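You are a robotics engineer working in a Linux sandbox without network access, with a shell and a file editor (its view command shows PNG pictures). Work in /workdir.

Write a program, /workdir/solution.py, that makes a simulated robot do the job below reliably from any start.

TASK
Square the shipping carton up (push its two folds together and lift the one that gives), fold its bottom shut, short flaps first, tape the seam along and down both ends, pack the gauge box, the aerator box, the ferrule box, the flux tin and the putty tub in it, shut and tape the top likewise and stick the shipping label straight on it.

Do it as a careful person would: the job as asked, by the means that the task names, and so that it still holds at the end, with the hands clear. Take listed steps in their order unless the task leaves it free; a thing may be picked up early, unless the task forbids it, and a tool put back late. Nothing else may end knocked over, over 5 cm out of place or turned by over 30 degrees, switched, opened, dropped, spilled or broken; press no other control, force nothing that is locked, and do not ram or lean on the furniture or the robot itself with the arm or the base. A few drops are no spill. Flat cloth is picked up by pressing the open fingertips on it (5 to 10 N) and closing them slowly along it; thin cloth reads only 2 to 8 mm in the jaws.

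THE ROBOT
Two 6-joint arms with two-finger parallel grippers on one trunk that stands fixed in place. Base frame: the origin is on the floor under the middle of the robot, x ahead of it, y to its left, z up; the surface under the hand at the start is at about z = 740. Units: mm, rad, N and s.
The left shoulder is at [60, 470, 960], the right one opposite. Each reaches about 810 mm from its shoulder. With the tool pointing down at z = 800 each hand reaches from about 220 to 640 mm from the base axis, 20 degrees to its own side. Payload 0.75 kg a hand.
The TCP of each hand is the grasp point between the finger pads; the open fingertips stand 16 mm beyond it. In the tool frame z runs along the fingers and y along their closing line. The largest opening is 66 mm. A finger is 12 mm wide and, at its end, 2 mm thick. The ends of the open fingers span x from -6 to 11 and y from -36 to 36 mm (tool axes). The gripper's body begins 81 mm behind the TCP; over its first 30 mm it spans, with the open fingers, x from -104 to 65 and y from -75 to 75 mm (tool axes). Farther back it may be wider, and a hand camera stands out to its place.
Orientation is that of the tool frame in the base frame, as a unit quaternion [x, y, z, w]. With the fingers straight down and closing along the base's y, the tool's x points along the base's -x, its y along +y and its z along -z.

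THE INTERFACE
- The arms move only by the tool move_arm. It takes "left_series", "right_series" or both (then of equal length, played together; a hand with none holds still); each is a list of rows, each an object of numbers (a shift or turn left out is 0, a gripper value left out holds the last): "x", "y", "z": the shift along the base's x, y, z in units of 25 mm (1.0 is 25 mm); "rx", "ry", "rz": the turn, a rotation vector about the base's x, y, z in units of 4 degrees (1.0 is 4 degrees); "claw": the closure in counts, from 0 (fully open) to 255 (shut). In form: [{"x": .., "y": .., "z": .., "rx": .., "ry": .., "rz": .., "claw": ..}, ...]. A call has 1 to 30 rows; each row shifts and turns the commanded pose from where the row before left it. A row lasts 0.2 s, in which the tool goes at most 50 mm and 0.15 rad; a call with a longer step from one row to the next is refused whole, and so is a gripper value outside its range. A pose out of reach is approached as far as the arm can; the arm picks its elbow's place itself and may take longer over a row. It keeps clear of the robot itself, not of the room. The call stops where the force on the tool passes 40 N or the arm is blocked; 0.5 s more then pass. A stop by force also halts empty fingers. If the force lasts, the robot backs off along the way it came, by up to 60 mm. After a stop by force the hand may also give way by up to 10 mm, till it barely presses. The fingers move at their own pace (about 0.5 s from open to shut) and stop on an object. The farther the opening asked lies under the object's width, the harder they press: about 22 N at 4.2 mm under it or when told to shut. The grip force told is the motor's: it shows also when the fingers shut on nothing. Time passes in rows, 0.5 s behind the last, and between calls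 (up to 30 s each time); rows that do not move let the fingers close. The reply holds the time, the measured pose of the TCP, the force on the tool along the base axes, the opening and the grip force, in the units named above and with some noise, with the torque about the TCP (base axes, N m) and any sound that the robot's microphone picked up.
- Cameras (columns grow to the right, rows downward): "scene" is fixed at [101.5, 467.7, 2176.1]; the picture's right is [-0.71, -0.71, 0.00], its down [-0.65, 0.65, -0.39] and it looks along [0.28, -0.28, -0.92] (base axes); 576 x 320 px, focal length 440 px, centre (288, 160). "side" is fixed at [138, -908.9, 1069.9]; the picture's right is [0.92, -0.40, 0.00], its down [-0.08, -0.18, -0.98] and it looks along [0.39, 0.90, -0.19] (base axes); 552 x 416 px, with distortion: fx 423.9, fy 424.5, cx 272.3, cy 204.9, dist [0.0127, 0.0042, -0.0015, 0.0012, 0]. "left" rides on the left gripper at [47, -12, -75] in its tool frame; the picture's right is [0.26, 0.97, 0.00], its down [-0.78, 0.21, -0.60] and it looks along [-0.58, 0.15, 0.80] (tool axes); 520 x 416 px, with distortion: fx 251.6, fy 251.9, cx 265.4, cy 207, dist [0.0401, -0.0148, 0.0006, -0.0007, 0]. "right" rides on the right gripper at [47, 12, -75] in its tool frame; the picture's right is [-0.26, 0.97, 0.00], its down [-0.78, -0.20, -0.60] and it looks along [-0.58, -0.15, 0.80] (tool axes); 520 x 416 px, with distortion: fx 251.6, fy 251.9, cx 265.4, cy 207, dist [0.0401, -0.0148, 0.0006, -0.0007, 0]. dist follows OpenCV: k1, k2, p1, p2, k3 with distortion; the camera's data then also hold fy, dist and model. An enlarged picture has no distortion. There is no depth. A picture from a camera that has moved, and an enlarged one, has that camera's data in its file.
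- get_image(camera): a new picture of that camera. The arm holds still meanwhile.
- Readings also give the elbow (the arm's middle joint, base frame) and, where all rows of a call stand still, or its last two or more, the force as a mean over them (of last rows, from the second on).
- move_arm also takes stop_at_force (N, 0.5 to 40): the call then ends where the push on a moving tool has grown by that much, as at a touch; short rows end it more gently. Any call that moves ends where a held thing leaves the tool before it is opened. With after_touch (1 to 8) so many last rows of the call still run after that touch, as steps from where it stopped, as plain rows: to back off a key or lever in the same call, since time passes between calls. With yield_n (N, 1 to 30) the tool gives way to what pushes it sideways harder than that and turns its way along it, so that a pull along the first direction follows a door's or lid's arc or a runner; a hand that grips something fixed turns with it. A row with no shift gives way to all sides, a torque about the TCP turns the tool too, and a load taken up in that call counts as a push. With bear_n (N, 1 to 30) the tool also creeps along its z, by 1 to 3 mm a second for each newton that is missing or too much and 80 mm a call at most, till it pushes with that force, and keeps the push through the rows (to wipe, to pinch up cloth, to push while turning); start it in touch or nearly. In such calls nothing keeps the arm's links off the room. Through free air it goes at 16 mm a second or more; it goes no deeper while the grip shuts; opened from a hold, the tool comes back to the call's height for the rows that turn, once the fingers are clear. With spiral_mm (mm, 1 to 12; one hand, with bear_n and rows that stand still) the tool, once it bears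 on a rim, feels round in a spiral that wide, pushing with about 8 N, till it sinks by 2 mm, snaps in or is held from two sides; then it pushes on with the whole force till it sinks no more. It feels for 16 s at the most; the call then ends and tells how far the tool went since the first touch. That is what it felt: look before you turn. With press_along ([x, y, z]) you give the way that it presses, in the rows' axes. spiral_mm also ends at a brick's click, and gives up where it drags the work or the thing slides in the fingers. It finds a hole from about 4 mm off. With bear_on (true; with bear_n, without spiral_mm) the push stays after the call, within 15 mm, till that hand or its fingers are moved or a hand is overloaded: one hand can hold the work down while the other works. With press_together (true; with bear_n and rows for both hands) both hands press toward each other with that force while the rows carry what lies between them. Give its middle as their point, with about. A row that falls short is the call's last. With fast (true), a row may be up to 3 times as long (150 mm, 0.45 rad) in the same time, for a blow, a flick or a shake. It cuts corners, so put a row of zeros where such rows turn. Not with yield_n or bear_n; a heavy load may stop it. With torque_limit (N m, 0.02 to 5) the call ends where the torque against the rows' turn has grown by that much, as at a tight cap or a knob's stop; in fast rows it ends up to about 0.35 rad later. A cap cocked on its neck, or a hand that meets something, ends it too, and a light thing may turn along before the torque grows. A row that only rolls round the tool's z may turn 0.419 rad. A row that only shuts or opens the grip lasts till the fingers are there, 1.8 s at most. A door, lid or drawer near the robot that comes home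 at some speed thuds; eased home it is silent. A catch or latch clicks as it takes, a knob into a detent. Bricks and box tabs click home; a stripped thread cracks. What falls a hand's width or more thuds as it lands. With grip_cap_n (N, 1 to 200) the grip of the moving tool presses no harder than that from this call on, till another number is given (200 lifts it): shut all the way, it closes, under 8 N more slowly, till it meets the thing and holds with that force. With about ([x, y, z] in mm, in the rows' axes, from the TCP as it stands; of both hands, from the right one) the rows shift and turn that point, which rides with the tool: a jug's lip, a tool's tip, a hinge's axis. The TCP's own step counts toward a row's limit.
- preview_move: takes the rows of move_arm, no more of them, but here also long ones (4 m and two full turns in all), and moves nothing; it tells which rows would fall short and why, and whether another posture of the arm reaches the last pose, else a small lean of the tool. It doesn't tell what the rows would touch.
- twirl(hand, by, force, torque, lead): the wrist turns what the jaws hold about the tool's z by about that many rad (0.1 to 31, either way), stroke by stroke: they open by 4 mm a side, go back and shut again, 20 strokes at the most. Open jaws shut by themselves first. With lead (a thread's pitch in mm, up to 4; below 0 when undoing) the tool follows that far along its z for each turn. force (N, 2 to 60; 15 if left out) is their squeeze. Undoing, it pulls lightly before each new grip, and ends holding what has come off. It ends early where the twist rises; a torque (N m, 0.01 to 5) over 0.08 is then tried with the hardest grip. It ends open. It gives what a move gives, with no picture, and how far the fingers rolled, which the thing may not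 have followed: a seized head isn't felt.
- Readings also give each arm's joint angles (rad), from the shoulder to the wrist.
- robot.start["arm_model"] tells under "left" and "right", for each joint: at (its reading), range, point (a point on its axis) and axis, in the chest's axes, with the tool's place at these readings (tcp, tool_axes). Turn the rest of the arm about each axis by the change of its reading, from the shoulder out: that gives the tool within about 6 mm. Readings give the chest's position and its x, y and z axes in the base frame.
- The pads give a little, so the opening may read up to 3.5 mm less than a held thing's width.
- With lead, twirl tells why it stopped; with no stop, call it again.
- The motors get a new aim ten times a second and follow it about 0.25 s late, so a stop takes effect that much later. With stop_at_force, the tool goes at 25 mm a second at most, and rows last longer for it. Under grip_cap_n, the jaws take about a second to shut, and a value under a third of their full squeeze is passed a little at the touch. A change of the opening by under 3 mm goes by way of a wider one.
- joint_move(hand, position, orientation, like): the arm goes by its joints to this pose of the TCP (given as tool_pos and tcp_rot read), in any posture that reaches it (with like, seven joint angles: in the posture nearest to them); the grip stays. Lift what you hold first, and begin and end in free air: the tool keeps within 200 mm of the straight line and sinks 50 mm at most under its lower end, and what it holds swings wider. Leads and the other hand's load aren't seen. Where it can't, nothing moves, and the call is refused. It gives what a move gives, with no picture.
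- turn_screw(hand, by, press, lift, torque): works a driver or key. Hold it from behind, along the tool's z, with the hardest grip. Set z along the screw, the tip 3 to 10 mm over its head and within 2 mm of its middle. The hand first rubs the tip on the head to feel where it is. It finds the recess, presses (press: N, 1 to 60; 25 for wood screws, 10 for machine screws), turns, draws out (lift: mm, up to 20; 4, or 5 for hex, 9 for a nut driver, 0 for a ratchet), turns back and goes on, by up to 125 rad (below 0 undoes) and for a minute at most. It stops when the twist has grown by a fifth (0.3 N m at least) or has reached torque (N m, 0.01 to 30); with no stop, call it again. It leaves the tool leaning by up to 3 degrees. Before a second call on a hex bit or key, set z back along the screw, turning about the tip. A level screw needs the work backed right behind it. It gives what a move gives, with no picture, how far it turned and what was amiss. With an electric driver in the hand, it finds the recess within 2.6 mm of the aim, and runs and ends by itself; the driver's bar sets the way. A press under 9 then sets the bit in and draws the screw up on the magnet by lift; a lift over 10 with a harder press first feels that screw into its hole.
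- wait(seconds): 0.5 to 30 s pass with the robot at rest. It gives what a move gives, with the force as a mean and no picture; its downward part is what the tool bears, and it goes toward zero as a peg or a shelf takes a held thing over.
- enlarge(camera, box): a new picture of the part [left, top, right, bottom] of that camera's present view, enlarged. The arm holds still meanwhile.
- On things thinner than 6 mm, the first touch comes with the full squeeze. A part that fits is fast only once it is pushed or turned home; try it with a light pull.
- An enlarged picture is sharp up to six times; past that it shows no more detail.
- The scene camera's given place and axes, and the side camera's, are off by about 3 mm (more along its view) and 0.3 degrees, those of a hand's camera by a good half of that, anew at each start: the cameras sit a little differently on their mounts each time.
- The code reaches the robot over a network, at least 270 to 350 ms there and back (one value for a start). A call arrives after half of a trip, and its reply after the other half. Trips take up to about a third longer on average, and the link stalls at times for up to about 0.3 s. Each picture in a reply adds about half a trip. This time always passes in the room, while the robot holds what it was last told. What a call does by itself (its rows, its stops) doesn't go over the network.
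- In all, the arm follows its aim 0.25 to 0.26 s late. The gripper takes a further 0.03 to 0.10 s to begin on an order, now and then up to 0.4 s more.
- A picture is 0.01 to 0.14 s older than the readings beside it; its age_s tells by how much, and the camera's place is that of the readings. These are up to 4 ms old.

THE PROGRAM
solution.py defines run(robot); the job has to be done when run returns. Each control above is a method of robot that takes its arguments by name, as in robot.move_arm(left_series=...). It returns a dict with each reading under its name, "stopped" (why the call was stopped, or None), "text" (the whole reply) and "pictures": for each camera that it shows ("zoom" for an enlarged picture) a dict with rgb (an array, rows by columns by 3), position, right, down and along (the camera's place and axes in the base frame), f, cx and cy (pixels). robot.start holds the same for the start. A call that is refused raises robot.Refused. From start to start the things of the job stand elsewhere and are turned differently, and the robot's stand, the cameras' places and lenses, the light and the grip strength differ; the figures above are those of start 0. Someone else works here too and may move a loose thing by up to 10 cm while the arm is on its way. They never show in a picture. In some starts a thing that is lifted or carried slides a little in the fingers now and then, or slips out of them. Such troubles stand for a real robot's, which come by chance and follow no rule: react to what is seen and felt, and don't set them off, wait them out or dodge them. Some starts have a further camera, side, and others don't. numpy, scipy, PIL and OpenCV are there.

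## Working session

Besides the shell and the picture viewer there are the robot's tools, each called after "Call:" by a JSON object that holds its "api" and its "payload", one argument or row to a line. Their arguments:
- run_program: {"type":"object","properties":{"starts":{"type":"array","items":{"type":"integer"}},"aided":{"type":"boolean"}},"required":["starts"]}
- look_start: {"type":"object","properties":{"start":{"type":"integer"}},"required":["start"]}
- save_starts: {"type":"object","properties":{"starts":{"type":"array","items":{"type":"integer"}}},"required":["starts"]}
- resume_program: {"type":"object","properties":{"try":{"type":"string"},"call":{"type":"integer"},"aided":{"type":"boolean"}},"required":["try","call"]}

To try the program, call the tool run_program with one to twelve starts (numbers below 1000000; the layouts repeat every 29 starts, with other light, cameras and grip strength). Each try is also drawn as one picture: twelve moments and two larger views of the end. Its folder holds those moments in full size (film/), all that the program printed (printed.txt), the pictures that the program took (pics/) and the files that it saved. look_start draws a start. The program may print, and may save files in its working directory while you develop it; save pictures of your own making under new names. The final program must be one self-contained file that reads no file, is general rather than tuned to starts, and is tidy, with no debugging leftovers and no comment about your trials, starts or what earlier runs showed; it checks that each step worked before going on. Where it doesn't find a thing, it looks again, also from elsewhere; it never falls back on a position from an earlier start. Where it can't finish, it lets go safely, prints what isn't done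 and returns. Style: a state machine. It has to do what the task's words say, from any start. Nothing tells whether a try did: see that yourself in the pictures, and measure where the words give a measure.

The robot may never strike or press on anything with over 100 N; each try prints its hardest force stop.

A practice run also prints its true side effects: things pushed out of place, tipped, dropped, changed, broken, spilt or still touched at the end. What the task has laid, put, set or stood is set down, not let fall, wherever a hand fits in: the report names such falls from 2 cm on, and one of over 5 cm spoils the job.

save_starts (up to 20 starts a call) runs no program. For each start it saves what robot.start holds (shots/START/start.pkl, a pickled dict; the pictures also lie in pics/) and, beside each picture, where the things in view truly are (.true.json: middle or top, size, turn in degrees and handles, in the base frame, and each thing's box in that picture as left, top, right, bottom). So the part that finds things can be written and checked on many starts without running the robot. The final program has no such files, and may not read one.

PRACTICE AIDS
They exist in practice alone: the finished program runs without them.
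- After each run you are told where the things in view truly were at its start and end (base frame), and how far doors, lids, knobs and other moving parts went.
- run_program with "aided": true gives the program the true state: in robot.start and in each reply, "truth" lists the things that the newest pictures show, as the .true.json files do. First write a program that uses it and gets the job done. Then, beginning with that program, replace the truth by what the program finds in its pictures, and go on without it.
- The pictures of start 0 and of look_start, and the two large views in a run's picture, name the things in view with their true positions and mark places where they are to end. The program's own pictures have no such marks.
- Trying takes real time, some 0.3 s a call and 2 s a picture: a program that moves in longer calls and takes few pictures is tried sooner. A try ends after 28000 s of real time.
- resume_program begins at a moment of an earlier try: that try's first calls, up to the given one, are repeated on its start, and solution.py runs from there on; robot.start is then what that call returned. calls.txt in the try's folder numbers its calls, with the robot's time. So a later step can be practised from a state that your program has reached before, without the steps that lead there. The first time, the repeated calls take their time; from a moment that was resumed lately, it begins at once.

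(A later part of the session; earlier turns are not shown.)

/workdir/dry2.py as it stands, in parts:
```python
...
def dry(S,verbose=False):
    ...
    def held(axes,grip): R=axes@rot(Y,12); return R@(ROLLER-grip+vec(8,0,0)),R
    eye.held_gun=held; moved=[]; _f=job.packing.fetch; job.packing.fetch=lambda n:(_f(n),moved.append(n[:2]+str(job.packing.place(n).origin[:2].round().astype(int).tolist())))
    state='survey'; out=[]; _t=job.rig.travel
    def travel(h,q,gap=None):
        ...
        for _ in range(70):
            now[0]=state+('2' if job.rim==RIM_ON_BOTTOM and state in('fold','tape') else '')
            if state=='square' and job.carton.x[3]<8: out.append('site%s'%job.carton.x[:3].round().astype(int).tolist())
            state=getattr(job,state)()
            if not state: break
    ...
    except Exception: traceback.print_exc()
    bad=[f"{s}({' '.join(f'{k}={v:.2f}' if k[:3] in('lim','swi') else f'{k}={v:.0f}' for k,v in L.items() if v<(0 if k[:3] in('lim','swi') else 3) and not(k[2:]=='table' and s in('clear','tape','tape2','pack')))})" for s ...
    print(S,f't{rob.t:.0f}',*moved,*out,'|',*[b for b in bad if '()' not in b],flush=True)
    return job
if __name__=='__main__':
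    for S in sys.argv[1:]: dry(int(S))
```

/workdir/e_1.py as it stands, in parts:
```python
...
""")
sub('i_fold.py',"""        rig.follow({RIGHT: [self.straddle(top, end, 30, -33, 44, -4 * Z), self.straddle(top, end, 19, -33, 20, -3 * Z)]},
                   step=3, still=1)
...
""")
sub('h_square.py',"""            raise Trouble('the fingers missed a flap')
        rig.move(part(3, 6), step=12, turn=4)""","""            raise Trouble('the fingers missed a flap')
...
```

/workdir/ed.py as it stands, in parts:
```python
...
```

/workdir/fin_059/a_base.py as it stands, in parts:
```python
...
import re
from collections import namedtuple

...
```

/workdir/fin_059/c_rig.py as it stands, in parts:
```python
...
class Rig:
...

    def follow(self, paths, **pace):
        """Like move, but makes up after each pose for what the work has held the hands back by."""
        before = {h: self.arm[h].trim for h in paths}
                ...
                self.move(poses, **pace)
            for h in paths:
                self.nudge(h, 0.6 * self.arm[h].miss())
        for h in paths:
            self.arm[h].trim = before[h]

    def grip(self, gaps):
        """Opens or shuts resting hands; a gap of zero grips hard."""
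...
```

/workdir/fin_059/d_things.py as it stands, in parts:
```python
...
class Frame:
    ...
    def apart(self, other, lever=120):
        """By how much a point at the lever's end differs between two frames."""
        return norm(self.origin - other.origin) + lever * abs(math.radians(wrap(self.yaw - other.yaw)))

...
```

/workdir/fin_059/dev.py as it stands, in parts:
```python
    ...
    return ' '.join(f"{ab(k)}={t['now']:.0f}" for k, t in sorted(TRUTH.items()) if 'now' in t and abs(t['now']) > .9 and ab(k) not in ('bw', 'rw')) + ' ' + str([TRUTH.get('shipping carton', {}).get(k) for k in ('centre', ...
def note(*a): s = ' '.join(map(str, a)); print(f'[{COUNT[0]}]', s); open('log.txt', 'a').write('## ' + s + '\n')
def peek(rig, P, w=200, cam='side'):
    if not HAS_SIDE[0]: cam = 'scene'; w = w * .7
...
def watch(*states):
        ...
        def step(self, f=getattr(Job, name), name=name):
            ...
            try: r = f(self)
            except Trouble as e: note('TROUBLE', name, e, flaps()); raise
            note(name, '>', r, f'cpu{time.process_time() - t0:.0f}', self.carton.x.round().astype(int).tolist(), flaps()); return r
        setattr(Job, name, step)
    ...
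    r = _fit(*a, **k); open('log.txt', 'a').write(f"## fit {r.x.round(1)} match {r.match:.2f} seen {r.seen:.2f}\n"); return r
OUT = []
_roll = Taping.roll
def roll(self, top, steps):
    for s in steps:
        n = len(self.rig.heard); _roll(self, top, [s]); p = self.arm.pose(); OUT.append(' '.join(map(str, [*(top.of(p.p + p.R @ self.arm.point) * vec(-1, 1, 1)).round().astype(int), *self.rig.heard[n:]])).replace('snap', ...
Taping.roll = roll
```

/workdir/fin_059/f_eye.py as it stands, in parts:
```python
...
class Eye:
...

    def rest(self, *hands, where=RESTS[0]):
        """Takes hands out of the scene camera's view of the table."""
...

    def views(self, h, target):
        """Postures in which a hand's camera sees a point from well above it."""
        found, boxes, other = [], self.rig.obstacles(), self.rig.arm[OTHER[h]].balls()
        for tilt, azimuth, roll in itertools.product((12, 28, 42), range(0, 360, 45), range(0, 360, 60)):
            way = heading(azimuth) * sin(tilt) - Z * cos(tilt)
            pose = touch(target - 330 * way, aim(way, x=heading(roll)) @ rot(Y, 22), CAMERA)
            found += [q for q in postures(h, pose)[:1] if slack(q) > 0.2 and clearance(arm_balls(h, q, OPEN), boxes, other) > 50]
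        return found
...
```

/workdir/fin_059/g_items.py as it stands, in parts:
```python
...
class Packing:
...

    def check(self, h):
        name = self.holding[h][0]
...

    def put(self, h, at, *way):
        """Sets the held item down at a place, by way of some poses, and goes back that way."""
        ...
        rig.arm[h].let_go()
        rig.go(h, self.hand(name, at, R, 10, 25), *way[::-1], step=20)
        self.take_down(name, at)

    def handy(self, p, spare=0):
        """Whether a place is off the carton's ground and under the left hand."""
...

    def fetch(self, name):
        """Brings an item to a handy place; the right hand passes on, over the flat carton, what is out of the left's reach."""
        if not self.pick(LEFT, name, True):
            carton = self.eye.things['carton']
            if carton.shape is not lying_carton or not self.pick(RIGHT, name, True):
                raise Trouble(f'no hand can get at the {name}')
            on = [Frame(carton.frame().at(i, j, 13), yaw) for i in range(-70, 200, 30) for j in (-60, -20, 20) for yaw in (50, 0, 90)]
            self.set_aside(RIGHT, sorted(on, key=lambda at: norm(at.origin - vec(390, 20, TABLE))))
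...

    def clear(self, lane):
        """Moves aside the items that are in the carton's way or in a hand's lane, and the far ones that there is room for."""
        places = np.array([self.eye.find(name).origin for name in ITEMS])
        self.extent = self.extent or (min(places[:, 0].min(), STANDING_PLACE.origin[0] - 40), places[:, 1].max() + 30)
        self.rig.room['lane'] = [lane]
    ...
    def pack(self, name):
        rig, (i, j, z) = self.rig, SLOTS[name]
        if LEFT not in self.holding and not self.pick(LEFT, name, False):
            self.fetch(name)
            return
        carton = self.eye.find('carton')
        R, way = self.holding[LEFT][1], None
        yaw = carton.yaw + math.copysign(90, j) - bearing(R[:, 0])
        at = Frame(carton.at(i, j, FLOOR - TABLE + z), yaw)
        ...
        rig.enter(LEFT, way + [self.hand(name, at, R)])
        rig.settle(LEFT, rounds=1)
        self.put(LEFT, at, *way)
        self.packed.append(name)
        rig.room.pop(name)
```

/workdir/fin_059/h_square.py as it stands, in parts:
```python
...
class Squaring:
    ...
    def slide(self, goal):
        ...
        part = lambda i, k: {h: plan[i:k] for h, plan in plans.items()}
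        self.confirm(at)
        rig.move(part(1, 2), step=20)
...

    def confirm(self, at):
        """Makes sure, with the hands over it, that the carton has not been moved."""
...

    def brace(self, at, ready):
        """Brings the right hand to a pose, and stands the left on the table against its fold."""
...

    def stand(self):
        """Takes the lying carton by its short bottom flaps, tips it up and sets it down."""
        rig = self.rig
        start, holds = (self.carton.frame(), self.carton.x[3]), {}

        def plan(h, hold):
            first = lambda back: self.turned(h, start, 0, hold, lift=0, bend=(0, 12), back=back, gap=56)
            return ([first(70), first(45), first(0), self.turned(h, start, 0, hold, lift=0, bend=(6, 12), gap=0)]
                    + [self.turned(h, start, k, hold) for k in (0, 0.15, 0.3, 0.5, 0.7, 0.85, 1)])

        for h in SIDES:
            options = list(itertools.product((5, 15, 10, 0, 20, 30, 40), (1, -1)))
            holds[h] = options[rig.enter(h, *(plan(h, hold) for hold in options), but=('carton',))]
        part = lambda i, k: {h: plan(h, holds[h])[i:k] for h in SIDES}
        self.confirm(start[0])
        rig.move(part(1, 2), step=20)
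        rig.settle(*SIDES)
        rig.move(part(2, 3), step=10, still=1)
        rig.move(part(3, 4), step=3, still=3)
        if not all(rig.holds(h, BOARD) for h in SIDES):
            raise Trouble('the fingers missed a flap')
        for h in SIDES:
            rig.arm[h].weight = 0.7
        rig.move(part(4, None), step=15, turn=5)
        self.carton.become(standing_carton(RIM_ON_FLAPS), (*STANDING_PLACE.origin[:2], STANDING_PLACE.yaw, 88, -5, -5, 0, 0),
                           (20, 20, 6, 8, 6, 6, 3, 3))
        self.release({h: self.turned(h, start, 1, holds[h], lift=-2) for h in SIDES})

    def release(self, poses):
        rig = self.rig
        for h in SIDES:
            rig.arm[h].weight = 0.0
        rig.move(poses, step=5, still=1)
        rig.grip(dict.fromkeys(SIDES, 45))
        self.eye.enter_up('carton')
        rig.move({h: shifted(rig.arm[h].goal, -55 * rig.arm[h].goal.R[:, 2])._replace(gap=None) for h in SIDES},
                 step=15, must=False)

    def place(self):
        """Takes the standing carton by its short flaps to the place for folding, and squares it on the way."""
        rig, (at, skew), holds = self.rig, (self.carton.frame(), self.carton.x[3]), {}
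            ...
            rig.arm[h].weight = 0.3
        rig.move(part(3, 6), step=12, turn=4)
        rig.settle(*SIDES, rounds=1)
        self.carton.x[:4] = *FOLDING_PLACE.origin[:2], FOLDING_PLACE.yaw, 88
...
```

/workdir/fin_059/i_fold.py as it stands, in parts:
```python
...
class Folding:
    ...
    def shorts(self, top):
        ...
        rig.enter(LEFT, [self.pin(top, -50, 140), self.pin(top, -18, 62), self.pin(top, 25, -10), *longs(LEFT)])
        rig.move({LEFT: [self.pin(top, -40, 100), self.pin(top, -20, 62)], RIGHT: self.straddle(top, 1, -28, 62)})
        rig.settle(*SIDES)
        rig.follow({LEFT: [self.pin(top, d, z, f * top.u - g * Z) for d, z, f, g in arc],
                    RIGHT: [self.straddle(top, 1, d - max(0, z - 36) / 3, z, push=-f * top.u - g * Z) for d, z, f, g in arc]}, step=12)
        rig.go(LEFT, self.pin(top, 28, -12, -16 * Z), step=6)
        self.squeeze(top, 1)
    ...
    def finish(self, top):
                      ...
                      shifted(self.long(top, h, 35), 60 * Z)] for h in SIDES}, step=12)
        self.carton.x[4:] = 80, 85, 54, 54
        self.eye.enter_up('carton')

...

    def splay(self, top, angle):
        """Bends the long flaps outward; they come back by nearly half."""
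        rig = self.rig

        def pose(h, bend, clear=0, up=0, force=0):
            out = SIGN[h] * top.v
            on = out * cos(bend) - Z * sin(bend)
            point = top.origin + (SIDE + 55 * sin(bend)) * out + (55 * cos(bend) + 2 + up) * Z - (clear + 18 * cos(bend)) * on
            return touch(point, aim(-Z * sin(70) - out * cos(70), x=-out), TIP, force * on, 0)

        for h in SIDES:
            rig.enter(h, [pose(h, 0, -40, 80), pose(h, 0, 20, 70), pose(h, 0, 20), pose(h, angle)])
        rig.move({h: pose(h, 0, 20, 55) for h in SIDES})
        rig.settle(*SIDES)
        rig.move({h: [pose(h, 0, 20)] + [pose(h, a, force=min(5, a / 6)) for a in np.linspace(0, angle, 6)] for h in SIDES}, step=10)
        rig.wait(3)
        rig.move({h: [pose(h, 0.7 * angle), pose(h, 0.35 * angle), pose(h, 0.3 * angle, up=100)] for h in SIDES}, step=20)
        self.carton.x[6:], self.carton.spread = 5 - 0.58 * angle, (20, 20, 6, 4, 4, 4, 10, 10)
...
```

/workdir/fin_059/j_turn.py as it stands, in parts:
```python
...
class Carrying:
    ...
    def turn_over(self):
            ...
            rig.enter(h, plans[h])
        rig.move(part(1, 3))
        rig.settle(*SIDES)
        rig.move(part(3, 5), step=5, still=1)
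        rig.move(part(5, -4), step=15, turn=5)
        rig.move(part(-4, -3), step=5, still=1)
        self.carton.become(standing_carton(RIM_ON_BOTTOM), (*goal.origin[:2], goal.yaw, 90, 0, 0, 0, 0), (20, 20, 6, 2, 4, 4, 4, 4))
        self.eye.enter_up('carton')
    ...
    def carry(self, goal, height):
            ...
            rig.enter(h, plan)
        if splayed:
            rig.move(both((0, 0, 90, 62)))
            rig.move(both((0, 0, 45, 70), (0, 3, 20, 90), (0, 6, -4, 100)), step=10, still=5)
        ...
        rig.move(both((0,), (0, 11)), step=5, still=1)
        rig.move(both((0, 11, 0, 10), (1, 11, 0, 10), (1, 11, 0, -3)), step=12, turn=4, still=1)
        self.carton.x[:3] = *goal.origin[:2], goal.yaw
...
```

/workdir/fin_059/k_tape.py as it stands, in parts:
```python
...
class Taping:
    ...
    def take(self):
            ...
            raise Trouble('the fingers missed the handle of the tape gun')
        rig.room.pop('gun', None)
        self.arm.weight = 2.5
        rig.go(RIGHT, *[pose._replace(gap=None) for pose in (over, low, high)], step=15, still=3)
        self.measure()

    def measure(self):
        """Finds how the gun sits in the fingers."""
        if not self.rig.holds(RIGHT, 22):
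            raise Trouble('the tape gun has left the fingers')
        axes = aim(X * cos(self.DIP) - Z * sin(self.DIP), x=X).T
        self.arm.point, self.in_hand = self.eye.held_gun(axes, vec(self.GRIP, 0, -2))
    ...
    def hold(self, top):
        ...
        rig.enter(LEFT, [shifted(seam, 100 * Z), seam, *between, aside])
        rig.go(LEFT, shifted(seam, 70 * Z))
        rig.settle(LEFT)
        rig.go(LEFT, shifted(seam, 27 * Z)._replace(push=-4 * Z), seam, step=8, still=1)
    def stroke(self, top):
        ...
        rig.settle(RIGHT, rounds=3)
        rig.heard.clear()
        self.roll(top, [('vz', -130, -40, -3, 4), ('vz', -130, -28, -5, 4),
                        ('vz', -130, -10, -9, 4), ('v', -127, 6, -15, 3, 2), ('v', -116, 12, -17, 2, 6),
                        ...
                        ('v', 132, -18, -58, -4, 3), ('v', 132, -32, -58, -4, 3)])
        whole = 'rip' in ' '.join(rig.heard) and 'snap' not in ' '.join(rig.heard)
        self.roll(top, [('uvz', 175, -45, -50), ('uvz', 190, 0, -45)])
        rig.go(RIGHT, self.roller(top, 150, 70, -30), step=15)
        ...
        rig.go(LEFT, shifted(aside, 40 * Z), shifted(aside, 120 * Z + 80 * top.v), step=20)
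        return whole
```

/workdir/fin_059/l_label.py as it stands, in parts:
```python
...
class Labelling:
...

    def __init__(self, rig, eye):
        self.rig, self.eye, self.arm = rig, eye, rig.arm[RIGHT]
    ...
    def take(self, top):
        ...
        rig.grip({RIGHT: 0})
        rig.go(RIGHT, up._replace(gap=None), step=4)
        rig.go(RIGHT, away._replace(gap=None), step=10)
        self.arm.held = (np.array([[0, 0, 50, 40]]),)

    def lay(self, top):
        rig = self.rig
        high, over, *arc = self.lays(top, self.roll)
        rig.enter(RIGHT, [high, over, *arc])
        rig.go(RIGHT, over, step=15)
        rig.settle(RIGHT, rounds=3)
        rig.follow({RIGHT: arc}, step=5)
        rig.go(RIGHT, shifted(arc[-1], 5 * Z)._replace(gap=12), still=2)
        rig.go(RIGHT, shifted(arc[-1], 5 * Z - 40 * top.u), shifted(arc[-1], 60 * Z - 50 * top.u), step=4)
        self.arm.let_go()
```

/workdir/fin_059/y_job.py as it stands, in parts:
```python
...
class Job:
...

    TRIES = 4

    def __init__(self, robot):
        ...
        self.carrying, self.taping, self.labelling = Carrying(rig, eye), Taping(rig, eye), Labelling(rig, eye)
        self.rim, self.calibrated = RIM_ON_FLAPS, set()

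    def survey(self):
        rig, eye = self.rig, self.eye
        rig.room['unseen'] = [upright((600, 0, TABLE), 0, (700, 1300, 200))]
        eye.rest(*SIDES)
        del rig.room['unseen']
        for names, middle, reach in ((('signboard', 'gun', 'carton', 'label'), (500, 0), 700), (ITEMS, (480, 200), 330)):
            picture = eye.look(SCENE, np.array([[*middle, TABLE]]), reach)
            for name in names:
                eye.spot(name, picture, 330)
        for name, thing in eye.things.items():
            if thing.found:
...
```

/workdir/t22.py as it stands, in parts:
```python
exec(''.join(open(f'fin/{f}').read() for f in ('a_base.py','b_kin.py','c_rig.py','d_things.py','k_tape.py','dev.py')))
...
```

View /workdir/m.png

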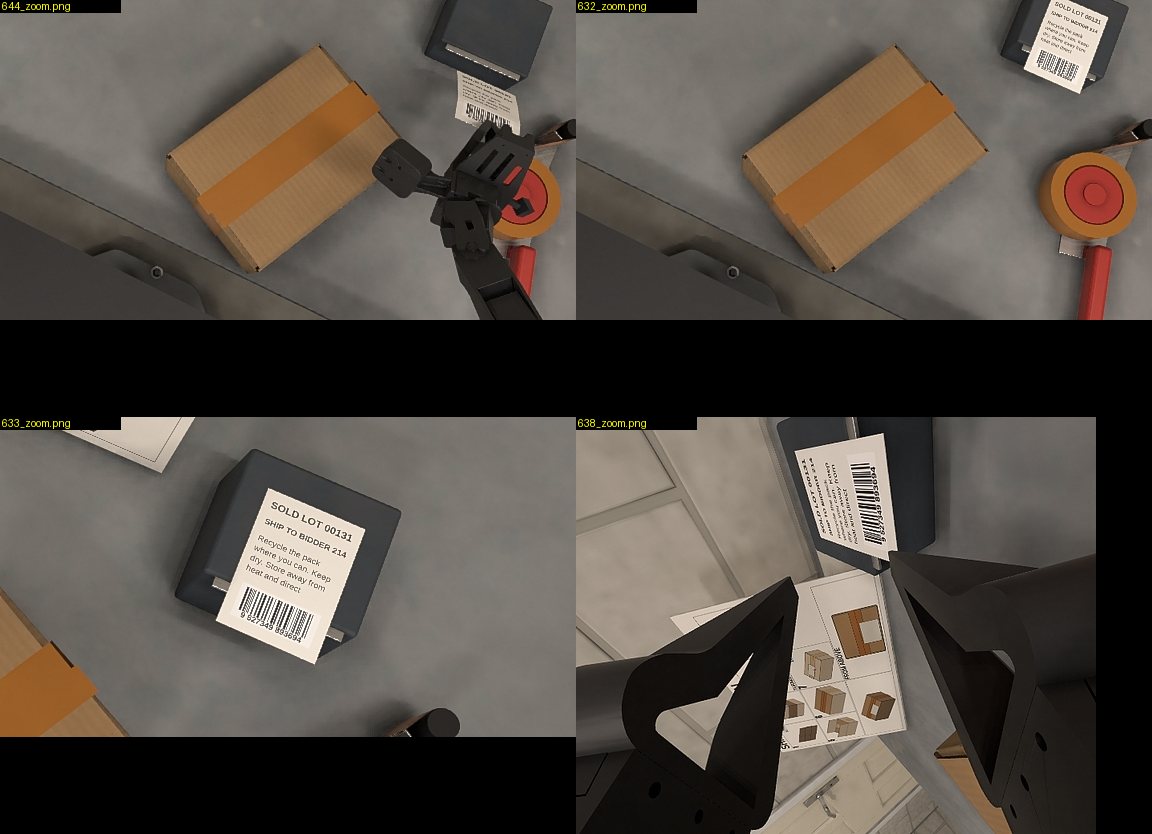

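```bash
cd /workdir && cat > e_2.py <<'EOF'
from ed import *
sub('a_base.py','from collections import namedtuple','from collections import Counter, namedtuple')
# rig
sub('c_rig.py','''    def follow(self, paths, **pace):
        """Like move, but makes up after each pose for what the work has held the hands back by."""''','''    def follow(self, paths, limit=math.inf, **pace):
        """Like move, but makes up after each pose for what the work has held the hands back by, up to a limit."""''')
sub('c_rig.py','''            for h in paths:
                self.nudge(h, 0.6 * self.arm[h].miss())
''','''            for h in paths:
                if norm(self.arm[h].miss()) > limit:
                    raise Trouble(f'something holds the {h} hand back')
                self.nudge(h, 0.6 * self.arm[h].miss())
''')
sub('c_rig.py','''    def grip(self, gaps):''','''    def see_through(self, paths, **pace):
        """Like move, for a load that must not be left in mid-air: after a stop it goes on from the nearest pose."""
        for _ in range(3):
            if self.move(paths, must=False, **pace):
                return
            h = next(iter(paths))
            now = self.arm[h].goal
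            i = np.argmin([norm(pose.p - now.p) + 2 * angle(pose.R, now.R) for pose in paths[h]])
            paths = {h: path[min(i + 1, len(path) - 1):] for h, path in paths.items()}

    def back_off(self):
        """Takes the pressure off and draws the hands away; only a thing that one hand holds stays in it."""
        ways = {}
        for h, arm in self.arm.items():
            arm.goal, arm.trim, arm.lapsed = arm.pose(), np.zeros(3), True
            if not arm.held:
                arm.let_go()
            if clearance(arm.balls(), self.obstacles(('trunk',))) < 40:
                back = ZERO if arm.held else -45 * arm.goal.R[:, 2]
                ways[h] = [shifted(arm.goal, back), shifted(arm.goal, back + 70 * Z + 20 * unit(shoulder(h) - arm.goal.p))]
        pinching = {h: min(arm.width + 25, OPEN) for h, arm in self.arm.items() if not arm.held and 1.5 < arm.width < 30}
        if pinching:
            self.grip(pinching)
        if ways:
            self.move(ways, step=15, must=False)

    def grip(self, gaps):''')
# eye
sub('f_eye.py','''    def rest(self, *hands''','''    def confirm(self, name='carton'):
        """Looks again, with the hands over it, whether a thing has been moved meanwhile."""
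        thing = self.things[name]
        x, before = thing.x, thing.frame()
        if self.glance(name, SCENE, 120) and thing.frame().apart(before) > 14:
            raise Trouble(f'the {name} is no longer where it was')
        thing.x = x
        self.enter_up(name)

    def peer(self, h, target, facing):
        """A picture of a point of a wall from a hand's camera, or None if the arm has no view of it."""
        rig = self.rig
        views = self.views(h, target, 230, (40, 52), bearing(-facing) + vec(0, 25, -25))
        if not views:
            return None
        rig.travel(h, min(views, key=lambda q: np.abs(q - rig.arm[h].q).sum()), OPEN)
        rig.wait(0.5)
        return self.look(h, target[None], 100)

    def rest(self, *hands''')
sub('f_eye.py','''    def views(self, h, target):
        """Postures in which a hand's camera sees a point from well above it."""''','''    def views(self, h, target, away=330, tilts=(12, 28, 42), azimuths=range(0, 360, 45)):
        """Postures in which a hand's camera sees a point from above it."""''')
sub('f_eye.py','itertools.product((12, 28, 42), range(0, 360, 45), range(0, 360, 60))','itertools.product(tilts, azimuths, range(0, 360, 60))')
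sub('f_eye.py','target - 330 * way','target - away * way')
sub('f_eye.py','clearance(arm_balls(h, q, OPEN), boxes, other) > 50]','clearance(arm_balls(h, q, OPEN), boxes, other) > away / 7]')
# squaring
cut('h_square.py','    def confirm(self, at):','    def brace(','')
s=open('fin/h_square.py').read().replace('self.confirm(at)','self.eye.confirm()').replace('self.confirm(start[0])','self.eye.confirm()'); open('fin/h_square.py','w').write(s)
sub('h_square.py','        rig.move(part(4, None), step=15, turn=5)\n','        rig.see_through(part(4, None), step=15, turn=5)\n')
sub('h_square.py','        rig.move(part(3, 6), step=12, turn=4)\n','        rig.see_through(part(3, 6), step=12, turn=4)\n')
sub('h_square.py','''        part = lambda i, k: {h: plan(h, holds[h])[i:k] for h in SIDES}
        rig.move(part(1, 2), step=20)''','''        part = lambda i, k: {h: plan(h, holds[h])[i:k] for h in SIDES}
        self.eye.confirm()
        rig.move(part(1, 2), step=20)''')
# folding
sub('i_fold.py','''        rig.move({LEFT: [self.pin(top, -40, 100)''','''        self.eye.confirm()
        self.begun = True
        rig.move({LEFT: [self.pin(top, -40, 100)''')
sub('i_fold.py','''eye.things['carton']

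    def pin(''','''eye.things['carton']
        self.begun = False   # whether flaps may be half folded

    def pin(''')
sub('i_fold.py','for d, z, f, g in arc]}, step=12)','for d, z, f, g in arc]},\n                   limit=24, step=12)')
sub('i_fold.py',"        self.carton.x[4:] = 80, 85, 54, 54\n","        self.carton.x[4:], self.begun = (80, 85, 54, 54), False\n")
cut('i_fold.py','    def splay(self','        rig.move({h: pose(h, 0, 20, 55)','''    def splay(self, top, angle):
        """Bends the long flaps outward; they come back by nearly half."""
        rig, hands, first = self.rig, {}, dict(zip((RIGHT, LEFT), np.maximum(self.carton.x[6:], 0)))

        def pose(h, bend, clear=0, up=0, force=0):
            out = SIGN[h] * top.v
            on = out * cos(bend) - Z * sin(bend)
            point = top.origin + (SIDE + 55 * sin(bend)) * out + (55 * cos(bend) + 2 + up) * Z - (clear + 18 * cos(bend)) * on
            return touch(point, hands[h], TIP, force * on, 0)

        for h in SIDES:
            options, plans = [aim(-Z * sin(70) - SIGN[h] * top.v * cos(70), x=-SIGN[h] * top.v), lean(top.u, 60), lean(top.u, 45)], []
            for hands[h] in options:
                plans.append([pose(h, 0, -40, 80), pose(h, 0, 20, 70), pose(h, 0, 20), pose(h, angle)])
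            hands[h] = options[rig.enter(h, *plans, bias=0.1)]
        self.eye.confirm()
''')
sub('i_fold.py','''        rig.move({h: pose(h, 0, 20, 55) for h in SIDES})''','''        rig.move({h: pose(h, 0, 20 + min(first[h], 30), 55) for h in SIDES})''')
sub('i_fold.py','''        rig.move({h: [pose(h, 0, 20)] + [pose(h, a, force=min(5, a / 6)) for a in np.linspace(0, angle, 6)] for h in SIDES}, step=10)''','''        rig.move({h: [pose(h, 0, 20 + min(first[h], 30))] + [pose(h, a, force=min(5, a / 6)) for a in np.linspace(0, angle, 6)]
                  for h in SIDES}, step=10)''')
# carrying
sub('j_turn.py','''        rig.move(part(1, 3))
''','''        self.eye.confirm()
        rig.move(part(1, 3))
''')
sub('j_turn.py','        rig.move(part(5, -4), step=15, turn=5)\n        rig.move(part(-4, -3), step=5, still=1)\n','        rig.see_through(part(5, -4), step=15, turn=5)\n        rig.see_through(part(-4, -3), step=5, still=1)\n')
sub('j_turn.py','''        if splayed:
''','''        self.eye.confirm()
        if splayed:
''')
sub('j_turn.py',"rig.move(both((0, 11, 0, 10), (1, 11, 0, 10)","rig.see_through(both((0, 11, 0, 10), (1, 11, 0, 10)")
# taping
sub('k_tape.py','''        rig.room.pop('gun', None)
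        self.arm.weight = 2.5
''','''        rig.room.pop('gun', None)
        self.arm.weight, self.arm.held, self.in_hand = 2.5, (np.array([[100, 0, 100, 60]]),), np.eye(3)
''')
sub('k_tape.py','''        if not self.rig.holds(RIGHT, 22):
            raise Trouble('the tape gun has left the fingers')
''','''        if not self.has_gun():
            raise Trouble('the tape gun has left the fingers')
''')
sub('k_tape.py','''    def measure(self):''','''    def has_gun(self):
        if self.in_hand is not None and not 15 < self.arm.width < 42:
            self.in_hand = None
            self.arm.let_go()
        return self.in_hand is not None

    def measure(self):''')
sub('k_tape.py','''        self.arm.let_go()
        rig.go(RIGHT, over, low, high, step=20)
        self.eye.things['gun'].x[:] = *self.home.origin[:2], self.home.yaw
        self.eye.enter_up('gun')
''','''        self.arm.let_go()
        self.in_hand, self.eye.things['gun'].x[:] = None, (*self.home.origin[:2], self.home.yaw)
        self.eye.enter_up('gun')
        rig.go(RIGHT, over, low, high, step=20)
''')
sub('k_tape.py','''        rig.go(LEFT, shifted(seam, 70 * Z))
''','''        self.eye.confirm()
        rig.go(LEFT, shifted(seam, 70 * Z))
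''')
sub('k_tape.py',"        rig.heard.clear()\n","")
sub('k_tape.py',"        whole = 'rip' in ' '.join(rig.heard) and 'snap' not in ' '.join(rig.heard)\n","")
sub('k_tape.py',"        return whole\n",'''
    def covered(self, picture, start, way, across, length):
        """For every 2 mm along a line of the carton, whether its middle is darker and more saturated than the card beside it."""
        points = start + np.arange(1, length, 2)[:, None, None] * way + vec(-52, -42, -8, 8, 42, 52)[:, None] * across
        saturation = picture.sample(picture.saturation, picture.pixel(points))
        return saturation[:, 2:4].min(1) > np.median(saturation[:, [0, 1, 4, 5]]) + 0.1

    def inspect(self, top):
        """The share of the seam that is taped, and how far the tape goes down each end that a hand has a view of."""
        picture = self.eye.look(SCENE, self.eye.things['carton'].points(), 30)
        share, ends = self.covered(picture, top.at(6 - LONG / 2, 0), top.u, top.v, LONG - 12).mean(), []
        for h, end in ((LEFT, -1), (RIGHT, 1)):
            edge = top.at(end * (LONG / 2 + BOARD), 0, -BOARD)
            picture = self.eye.peer(h, edge - 30 * Z, end * top.u)
            if picture:
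                ends.append(2 * self.covered(picture, edge, -Z, top.v, 80).sum())
            self.eye.rest(h)
        return share, ends
''')
# label
sub('l_label.py','''        rig.go(RIGHT, up._replace(gap=None), step=4)
        rig.go(RIGHT, away._replace(gap=None), step=10)
        self.arm.held = (np.array([[0, 0, 50, 40]]),)
''','''        self.arm.held = (np.array([[0, 0, 50, 40]]),)
        rig.go(RIGHT, up._replace(gap=None), step=4, must=False)
        rig.go(RIGHT, away._replace(gap=None), step=10, must=False)
        if self.eye.glance('label', SCENE, 20):
            self.arm.let_go()
            raise Trouble('the label has stayed on its feeder')

    def put_back(self):
        _, before, pinch, up, away = self.picks(self.eye.things['label'].frame(TABLE + FEEDER[2]), self.roll)
        self.rig.enter(RIGHT, [shifted(pinch, 90 * Z)._replace(gap=None)])
        self.rig.go(RIGHT, shifted(pinch, 4 * Z)._replace(gap=None), step=8)
        self.arm.let_go()
        self.rig.go(RIGHT, pinch, before, away, step=8)
''')
sub('l_label.py','''        rig.go(RIGHT, over, step=15)
''','''        self.eye.confirm()
        rig.go(RIGHT, over, step=15)
''')
sub('l_label.py','''        rig.follow({RIGHT: arc}, step=5)
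''','''        rig.follow({RIGHT: arc}, step=5)
        self.arm.let_go()
''')
sub('l_label.py','''step=4)
        self.arm.let_go()
''','''step=4)

    def rub(self, top):
        """Presses the label down with both fingertips, from the end that was laid first."""
        rig = self.rig
        dab = lambda R, i, up, force=0: touch(top.at(i, self.ACROSS, up), R, (4, 0, 16), -force * Z, 40)
        options = [lean(top.u, 60), lean(top.v, 60)]
        R = options[rig.enter(RIGHT, *([dab(R, 44, 50), dab(R, 44, 0), dab(R, -48, 0)] for R in options), bias=0.1)]
        rig.go(RIGHT, dab(R, 44, 20), step=15)
        rig.settle(RIGHT, rounds=1)
        for i in (44, 20, -2, -24, -48):
            rig.go(RIGHT, dab(R, i, 14), dab(R, i, 0), dab(R, i, 0, 8), dab(R, i, 0, 8), dab(R, i, 0, 8), dab(R, i, 14), step=6)
        rig.shift(RIGHT, 60 * Z)

    def askew(self, top):
        """By how many degrees the label on the carton is off its seam, or None if it is not seen there."""
        thing = self.eye.things['label']
        thing.become(solid(LABEL, top.origin[2]), (*top.at(0, self.ACROSS)[:2], top.yaw), thing.spread)
        return wrap(thing.x[2] - top.yaw, 90) if self.eye.glance('label', SCENE, 50) else None
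''')
# items
cut('g_items.py','    def check(self, h):','    def put(self','''    def has(self, h):
        """Whether a hand holds an item; one that has slipped out is written off."""
        if h in self.holding and not self.rig.holds(h, ITEMS[self.holding[h][0]].size[1]):
            name = self.holding.pop(h)[0]
            self.rig.arm[h].let_go()
            self.take_down(name, self.eye.things[name].frame())
        return h in self.holding

    def check(self, h):
        name = self.holding[h][0]
        if not self.has(h):
            raise Trouble(f'the {name} has slipped out of the fingers')

''')
cut('g_items.py','    def fetch(self','    def clear(self','''    def lay_down(self, h):
        """The left hand puts its item at a handy place, the right hand puts its on the flat carton."""
        if h == LEFT:
            self.set_aside(LEFT, self.spots(self.holding[h][0]))
        else:
            carton = self.eye.things['carton'].frame()
            on = [Frame(carton.at(i, j, 13), yaw) for i in range(-70, 200, 30) for j in (-60, -20, 20) for yaw in (50, 0, 90)]
            self.set_aside(RIGHT, sorted(on, key=lambda at: norm(at.origin - vec(390, 20, TABLE))))
            self.eye.rest(RIGHT)

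    def empty_hands(self):
        for h in SIDES:
            if self.has(h):
                self.lay_down(h)

    def fetch(self, name):
        """Brings an item to a handy place; the right hand passes on what is out of the left's reach."""
        if not self.pick(LEFT, name, True):
            if self.eye.things['carton'].shape is not lying_carton or not self.pick(RIGHT, name, True):
                raise Trouble(f'no hand can get at the {name}')
            self.lay_down(RIGHT)
            if not self.pick(LEFT, name, True):
                raise Trouble(f'the left hand cannot get at the {name}')
        self.lay_down(LEFT)

''')
sub('g_items.py',"        places = np.array([self.eye.find(name).origin for name in ITEMS])\n","        self.empty_hands()\n        places = np.array([self.eye.find(name).origin for name in ITEMS])\n")
sub('g_items.py','''        if LEFT not in self.holding and not self.pick(LEFT, name, False):
            self.fetch(name)
            return
''','''        if self.has(LEFT) and self.holding[LEFT][0] != name:
            self.lay_down(LEFT)
        if not self.has(LEFT):
            if np.all(np.abs(self.eye.things['carton'].frame().of(self.eye.find(name).origin)[:2]) < (END, SIDE)):
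                self.packed.append(name)
                rig.room.pop(name, None)
                return
            if not self.pick(LEFT, name, False):
                self.fetch(name)
                return
''')
sub('g_items.py',"        rig.settle(LEFT, rounds=1)\n        self.put(LEFT, at, *way)\n        self.packed.append(name)\n        rig.room.pop(name)","        self.check(LEFT)\n        self.eye.confirm()\n        rig.settle(LEFT, rounds=1)\n        self.put(LEFT, at, *way)\n        self.packed.append(name)\n        rig.room.pop(name)")
sub('g_items.py',"        rig.go(h, self.hand(name, at, R, 10, 25), *way[::-1], step=20)\n        self.take_down(name, at)\n","        self.take_down(name, at)\n        rig.go(h, self.hand(name, at, R, 10, 25), *way[::-1], step=20, must=False)\n")
sub('g_items.py',"        R, way = self.holding[LEFT][1], None\n","        R = self.holding[LEFT][1]\n")
# job
cut('y_job.py','    TRIES = 4','    def __init__','''    STEPS = ('squaring the carton up', 'folding its bottom', 'taping its bottom', 'packing the five items',
             'folding its top', 'taping its top', 'sticking the label on')
    VISITS = {'clear': 10, 'square': 9, 'pack': 20, 'fold': 7, 'take_gun': 10, 'tape': 8, 'stow_gun': 10, 'inspect': 8}

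''')
sub('y_job.py',"self.rim, self.calibrated = RIM_ON_FLAPS, set()\n","self.rim, self.calibrated = RIM_ON_FLAPS, set()\n        self.done, self.strokes = set(), 0\n\n    def locate(self, over=0.0):\n        \"\"\"The middle of the standing carton's rim, seen with the free hands out of the way.\"\"\"\n        self.eye.rest(*(h for h in SIDES if not self.rig.arm[h].held))\n        self.eye.find('carton')\n        return self.carton.frame(self.rim + over)\n\n    def tick(self, bottom, top=None):\n        self.done.add(self.STEPS[bottom if top is None or self.rim == RIM_ON_FLAPS else top])\n")
cut('y_job.py','    def stand(self):',None,'''    def stand(self):
        if self.carton.shape is lying_carton:
            self.eye.find('carton')
            self.squaring.stand()
        return 'place'

    def place(self):
        try:
            at = self.locate()
        except Trouble:
            self.squaring.expect(STANDING_PLACE, 88)
            return 'square'
        if at.apart(FOLDING_PLACE) < 25:
            self.tick(0)
            return 'fold'
        self.squaring.place()
        return 'place'

    def fold(self):
        top = self.locate()
        if top.apart(FOLDING_PLACE) > 45:
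            return 'place' if self.rim == RIM_ON_FLAPS else 'carry'
        if self.folding.begun or self.carton.x[6:].max() > 3:
            self.folding.splay(top, 30 + 1.5 * min(max(*self.carton.x[6:], 0), 30))
            top = self.locate()
        (self.folding.bottom if self.rim == RIM_ON_FLAPS else self.folding.top)(top)
        self.tick(1, 4)
        self.strokes = 0
        return 'take_gun'

    def take_gun(self):
        if not self.taping.has_gun():
            self.eye.rest(*SIDES)
            self.taping.take()
        return 'tape'

    def tape(self):
        if not self.taping.has_gun():
            return 'take_gun'
        top = self.locate(BOARD / 2)
        self.taping.measure()
        self.taping.hold(top)
        self.strokes += 1
        self.taping.stroke(top)
        return 'stow_gun'

    def stow_gun(self):
        if not self.taping.has_gun():
            self.taping.take()
        self.taping.put_back()
        return 'inspect'

    def inspect(self):
        self.carton.x[4:], self.carton.others = 90, ((self.carton.x[3], 80, 85, 54, 54),)
        share, ends = self.taping.inspect(self.locate(BOARD / 2))
        if share > 0.85 and min(ends, default=50) > 22:
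            self.tick(2, 5)
        elif self.strokes < 3:
            return 'take_gun'
        return 'turn' if self.rim == RIM_ON_FLAPS else 'take_label'

    def turn(self):
        if self.rim == RIM_ON_FLAPS:
            self.locate()
            self.carrying.turn_over()
            self.rim = RIM_ON_BOTTOM
        return 'splay'

    def splay(self):
        top = self.locate()
        if top.apart(PACKING_PLACE) > 45:
            self.carrying.carry(PACKING_PLACE, self.rim - 40)
        elif self.carton.x[6:].max() > -40:
            self.folding.splay(top, 98)
        else:
            return 'pack'
        return 'splay'

    def pack(self):
        left = [name for name in SLOTS if name not in self.packing.packed]
        if not left:
            self.tick(3)
            return 'carry'
        self.packing.pack(left[0])
        return 'pack'

    def carry(self):
        if self.locate().apart(FOLDING_PLACE) < 30:
            return 'fold'
        self.carrying.carry(FOLDING_PLACE, self.rim - 40)
        return 'carry'

    def take_label(self):
        if not self.rig.arm[RIGHT].held:
            self.labelling.take(self.locate(BOARD / 2))
        return 'lay_label'

    def lay_label(self):
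        if self.rig.arm[RIGHT].held:
            self.labelling.lay(self.locate(BOARD / 2))
        return 'rub_label'

    def rub_label(self):
        self.labelling.rub(self.carton.frame(self.rim + BOARD / 2))
        askew = self.labelling.askew(self.locate(BOARD / 2))
        if askew is not None and abs(askew) < 8:
            self.tick(6)
        return None

    def attempt(self, action):
        """What an action gives; or, where it runs into trouble, that trouble."""
        try:
            return action()
        except (Trouble, self.rig.robot.Refused) as trouble:
            return Trouble(trouble)

    def withdraw(self):
        """Sets down whatever the hands still hold and takes them clear."""
        self.attempt(self.packing.empty_hands)
        if self.taping.has_gun():
            self.attempt(self.taping.put_back)
        elif self.rig.arm[RIGHT].held and RIGHT not in self.packing.holding:
            self.attempt(self.labelling.put_back)
        self.attempt(lambda: self.eye.rest(*SIDES))

    def run(self, state='survey'):
        visits = Counter()
        while state and visits[state] < self.VISITS.get(state, 6):
            visits[state] += 1
            outcome = self.attempt(getattr(self, state))
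            if isinstance(outcome, Trouble):
                print(f'{state}: {outcome}')
                self.taping.has_gun(), [self.packing.has(h) for h in SIDES]
                self.attempt(self.rig.back_off)
            else:
                state = outcome
        self.withdraw()
        for step in self.STEPS:
            if step not in self.done:
                print('Not done:', step)
''')
# dev
cut('dev.py','def note(*a)','def peek(',"def note(*a): open('log.txt', 'a').write('## ' + ' '.join(map(str, a)) + '\\n')\n")
sub('dev.py',"            except Trouble as e: note('TROUBLE', name, e, flaps()); raise\n","            except (Trouble, self.rig.robot.Refused) as e: note('TROUBLE', name, e, flaps()); raise\n            except Exception as e: note('TROUBLE', name, 'CRASH', traceback.format_exc().replace('\\n', ' | ')[-600:]); raise Trouble('crash ' + repr(e))\n")
cut('dev.py','OUT = []',None,'''_roll = Taping.roll
def roll(self, top, steps):
    out = []
    for s in steps:
        n = len(self.rig.heard); _roll(self, top, [s]); p = self.arm.pose(); out.append(' '.join(map(str, [*(top.of(p.p + p.R @ self.arm.point) * vec(-1, 1, 1)).round().astype(int), ''.join(w.strip()[0] for w in ','.join(self.rig.heard[n:]).split(',') if w).replace('s', 'SNAP')])))
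    note('ROLL', '; '.join(out))
Taping.roll = roll
def told(cls, name):
    def wrapped(self, *a, f=getattr(cls, name), **k):
        r = f(self, *a, **k); note('RESULT', name, r if name != 'held_gun' else (r[0].round(), np.degrees(turn_between(a[0], r[1])).round()), TRUTH.get('shipping label') if name == 'askew' else ''); return r
    setattr(cls, name, wrapped)
told(Taping, 'inspect'); told(Labelling, 'askew'); told(Eye, 'held_gun')
''')
EOF
python3 e_2.py && cat > exp/full.py <<'EOF'
register()
watch('survey','calibrate','clear','slide','square','stand','place','fold','take_gun','tape','stow_gun','inspect','turn','splay','pack','carry','take_label','lay_label','rub_label')
def run(robot):
    job, state = resume(robot)
    job.run(state)
EOF
sed -i "s/eye.held_gun=held;/eye.held_gun=held; job.taping.covered=lambda *a:np.ones(20); job.taping.has_gun=lambda:job.taping.in_hand is not None; _g=eye.glance; eye.glance=lambda n,c,r,*a:(False if n=='label' and r==20 else _g(n,c,r,*a)); eye.look=lambda *a:1;/; s/in('fold','tape') else/in('fold','tape','inspect') else/; s/('clear','tape','tape2','pack')/('clear','take_gun','stow_gun','pack')/" dry2.py; python3 dry2.py 6 15 | grep -v JUMP
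```

```text
6 t2297 fe[351, 419] site[405, 50, -90] |
15 t2324 pu[423, 397] fe[415, 313] site[488, -7, -87] neglsquare neglsquare | square(r:gun=2 swingl=-0.10) stand(swingl=-0.10)
```

```bash
cd /workdir && sed -i "s/            state=getattr(job,state)()/            seq.append(state[:6]+str(int(rob.t))); state=getattr(job,state)()/; s/state='survey'; out=\[\]/state='survey'; seq=[]; out=[]/; s/    return job/    if '-v' in sys.argv: print(*seq)\n    return job/; s/for S in sys.argv\[1:\]: dry(int(S))/for S in sys.argv[1:]: S.isdigit() and dry(int(S))/" dry2.py; python3 dry2.py 6 -v | grep -v JUMP
```

```text
6 t2297 fe[351, 419] site[405, 50, -90] |
survey0 calibr9 clear9 slide38 slide63 square71 square119 square163 stand163 place200 place237 place272 place307 place341 place375 place410 place444 place478 place513 place547 place581 place615 place650 place684 place718 place753 place787 place821 place856 place890 place924 place959 place993 place1027 place1061 place1096 place1130 place1164 place1199 place1233 place1267 place1302 place1336 place1370 place1404 place1439 place1473 place1507 place1542 place1576 place1610 place1645 place1679 place1713 place1747 place1782 place1816 place1850 place1885 place1919 place1953 place1988 place2022 place2056 place2090 place2125 place2159 place2193 place2228 place2262
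```

```bash
cd /workdir && python3 - <<'EOF'
from ed import *
sub('d_things.py','return norm(self.origin - other.origin) + lever','return norm((self.origin - other.origin)[:2]) + lever')
EOF
python3 dry2.py 6 15 -v | grep -v JUMP
```

```text
6 t1154 fe[351, 419] site[405, 50, -90] negrturn negrcarry | take_gun(limr=-0.03) stow_gun(limr=-0.03) turn(swingr=-0.10) splay(swingr=-0.10) carry(swingr=-0.10) take_label(r:label=-54)
survey0 calibr9 clear9 slide38 slide63 square71 square119 square163 stand163 place200 place237 fold248 take_g354 tape382 stow_g464 inspec488 turn516 splay550 splay593 pack601 pack633 pack663 pack699 pack737 pack775 carry775 carry820 fold832 take_g916 tape945 stow_g1026 inspec1049 take_l1077 lay_la1099 rub_la1121
15 t1156 pu[423, 397] fe[415, 313] site[488, -7, -87] neglsquare neglsquare negrturn negrcarry negrtake_label | square(r:gun=2 swingl=-0.10) stand(swingl=-0.10) turn(swingr=-0.10) splay(swingr=-0.10) carry(swingr=-0.10) take_label(swingr=-0.10 r:label=-54) lay_label(swingr=-0.10)
survey0 calibr8 clear8 slide58 square62 square114 square159 stand159 place192 place230 fold241 take_g346 tape378 stow_g462 inspec486 turn513 splay547 splay591 pack598 pack628 pack656 pack691 pack725 pack758 carry758 carry804 fold816 take_g899 tape932 stow_g1016 inspec1038 take_l1065 lay_la1084 rub_la1116
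```

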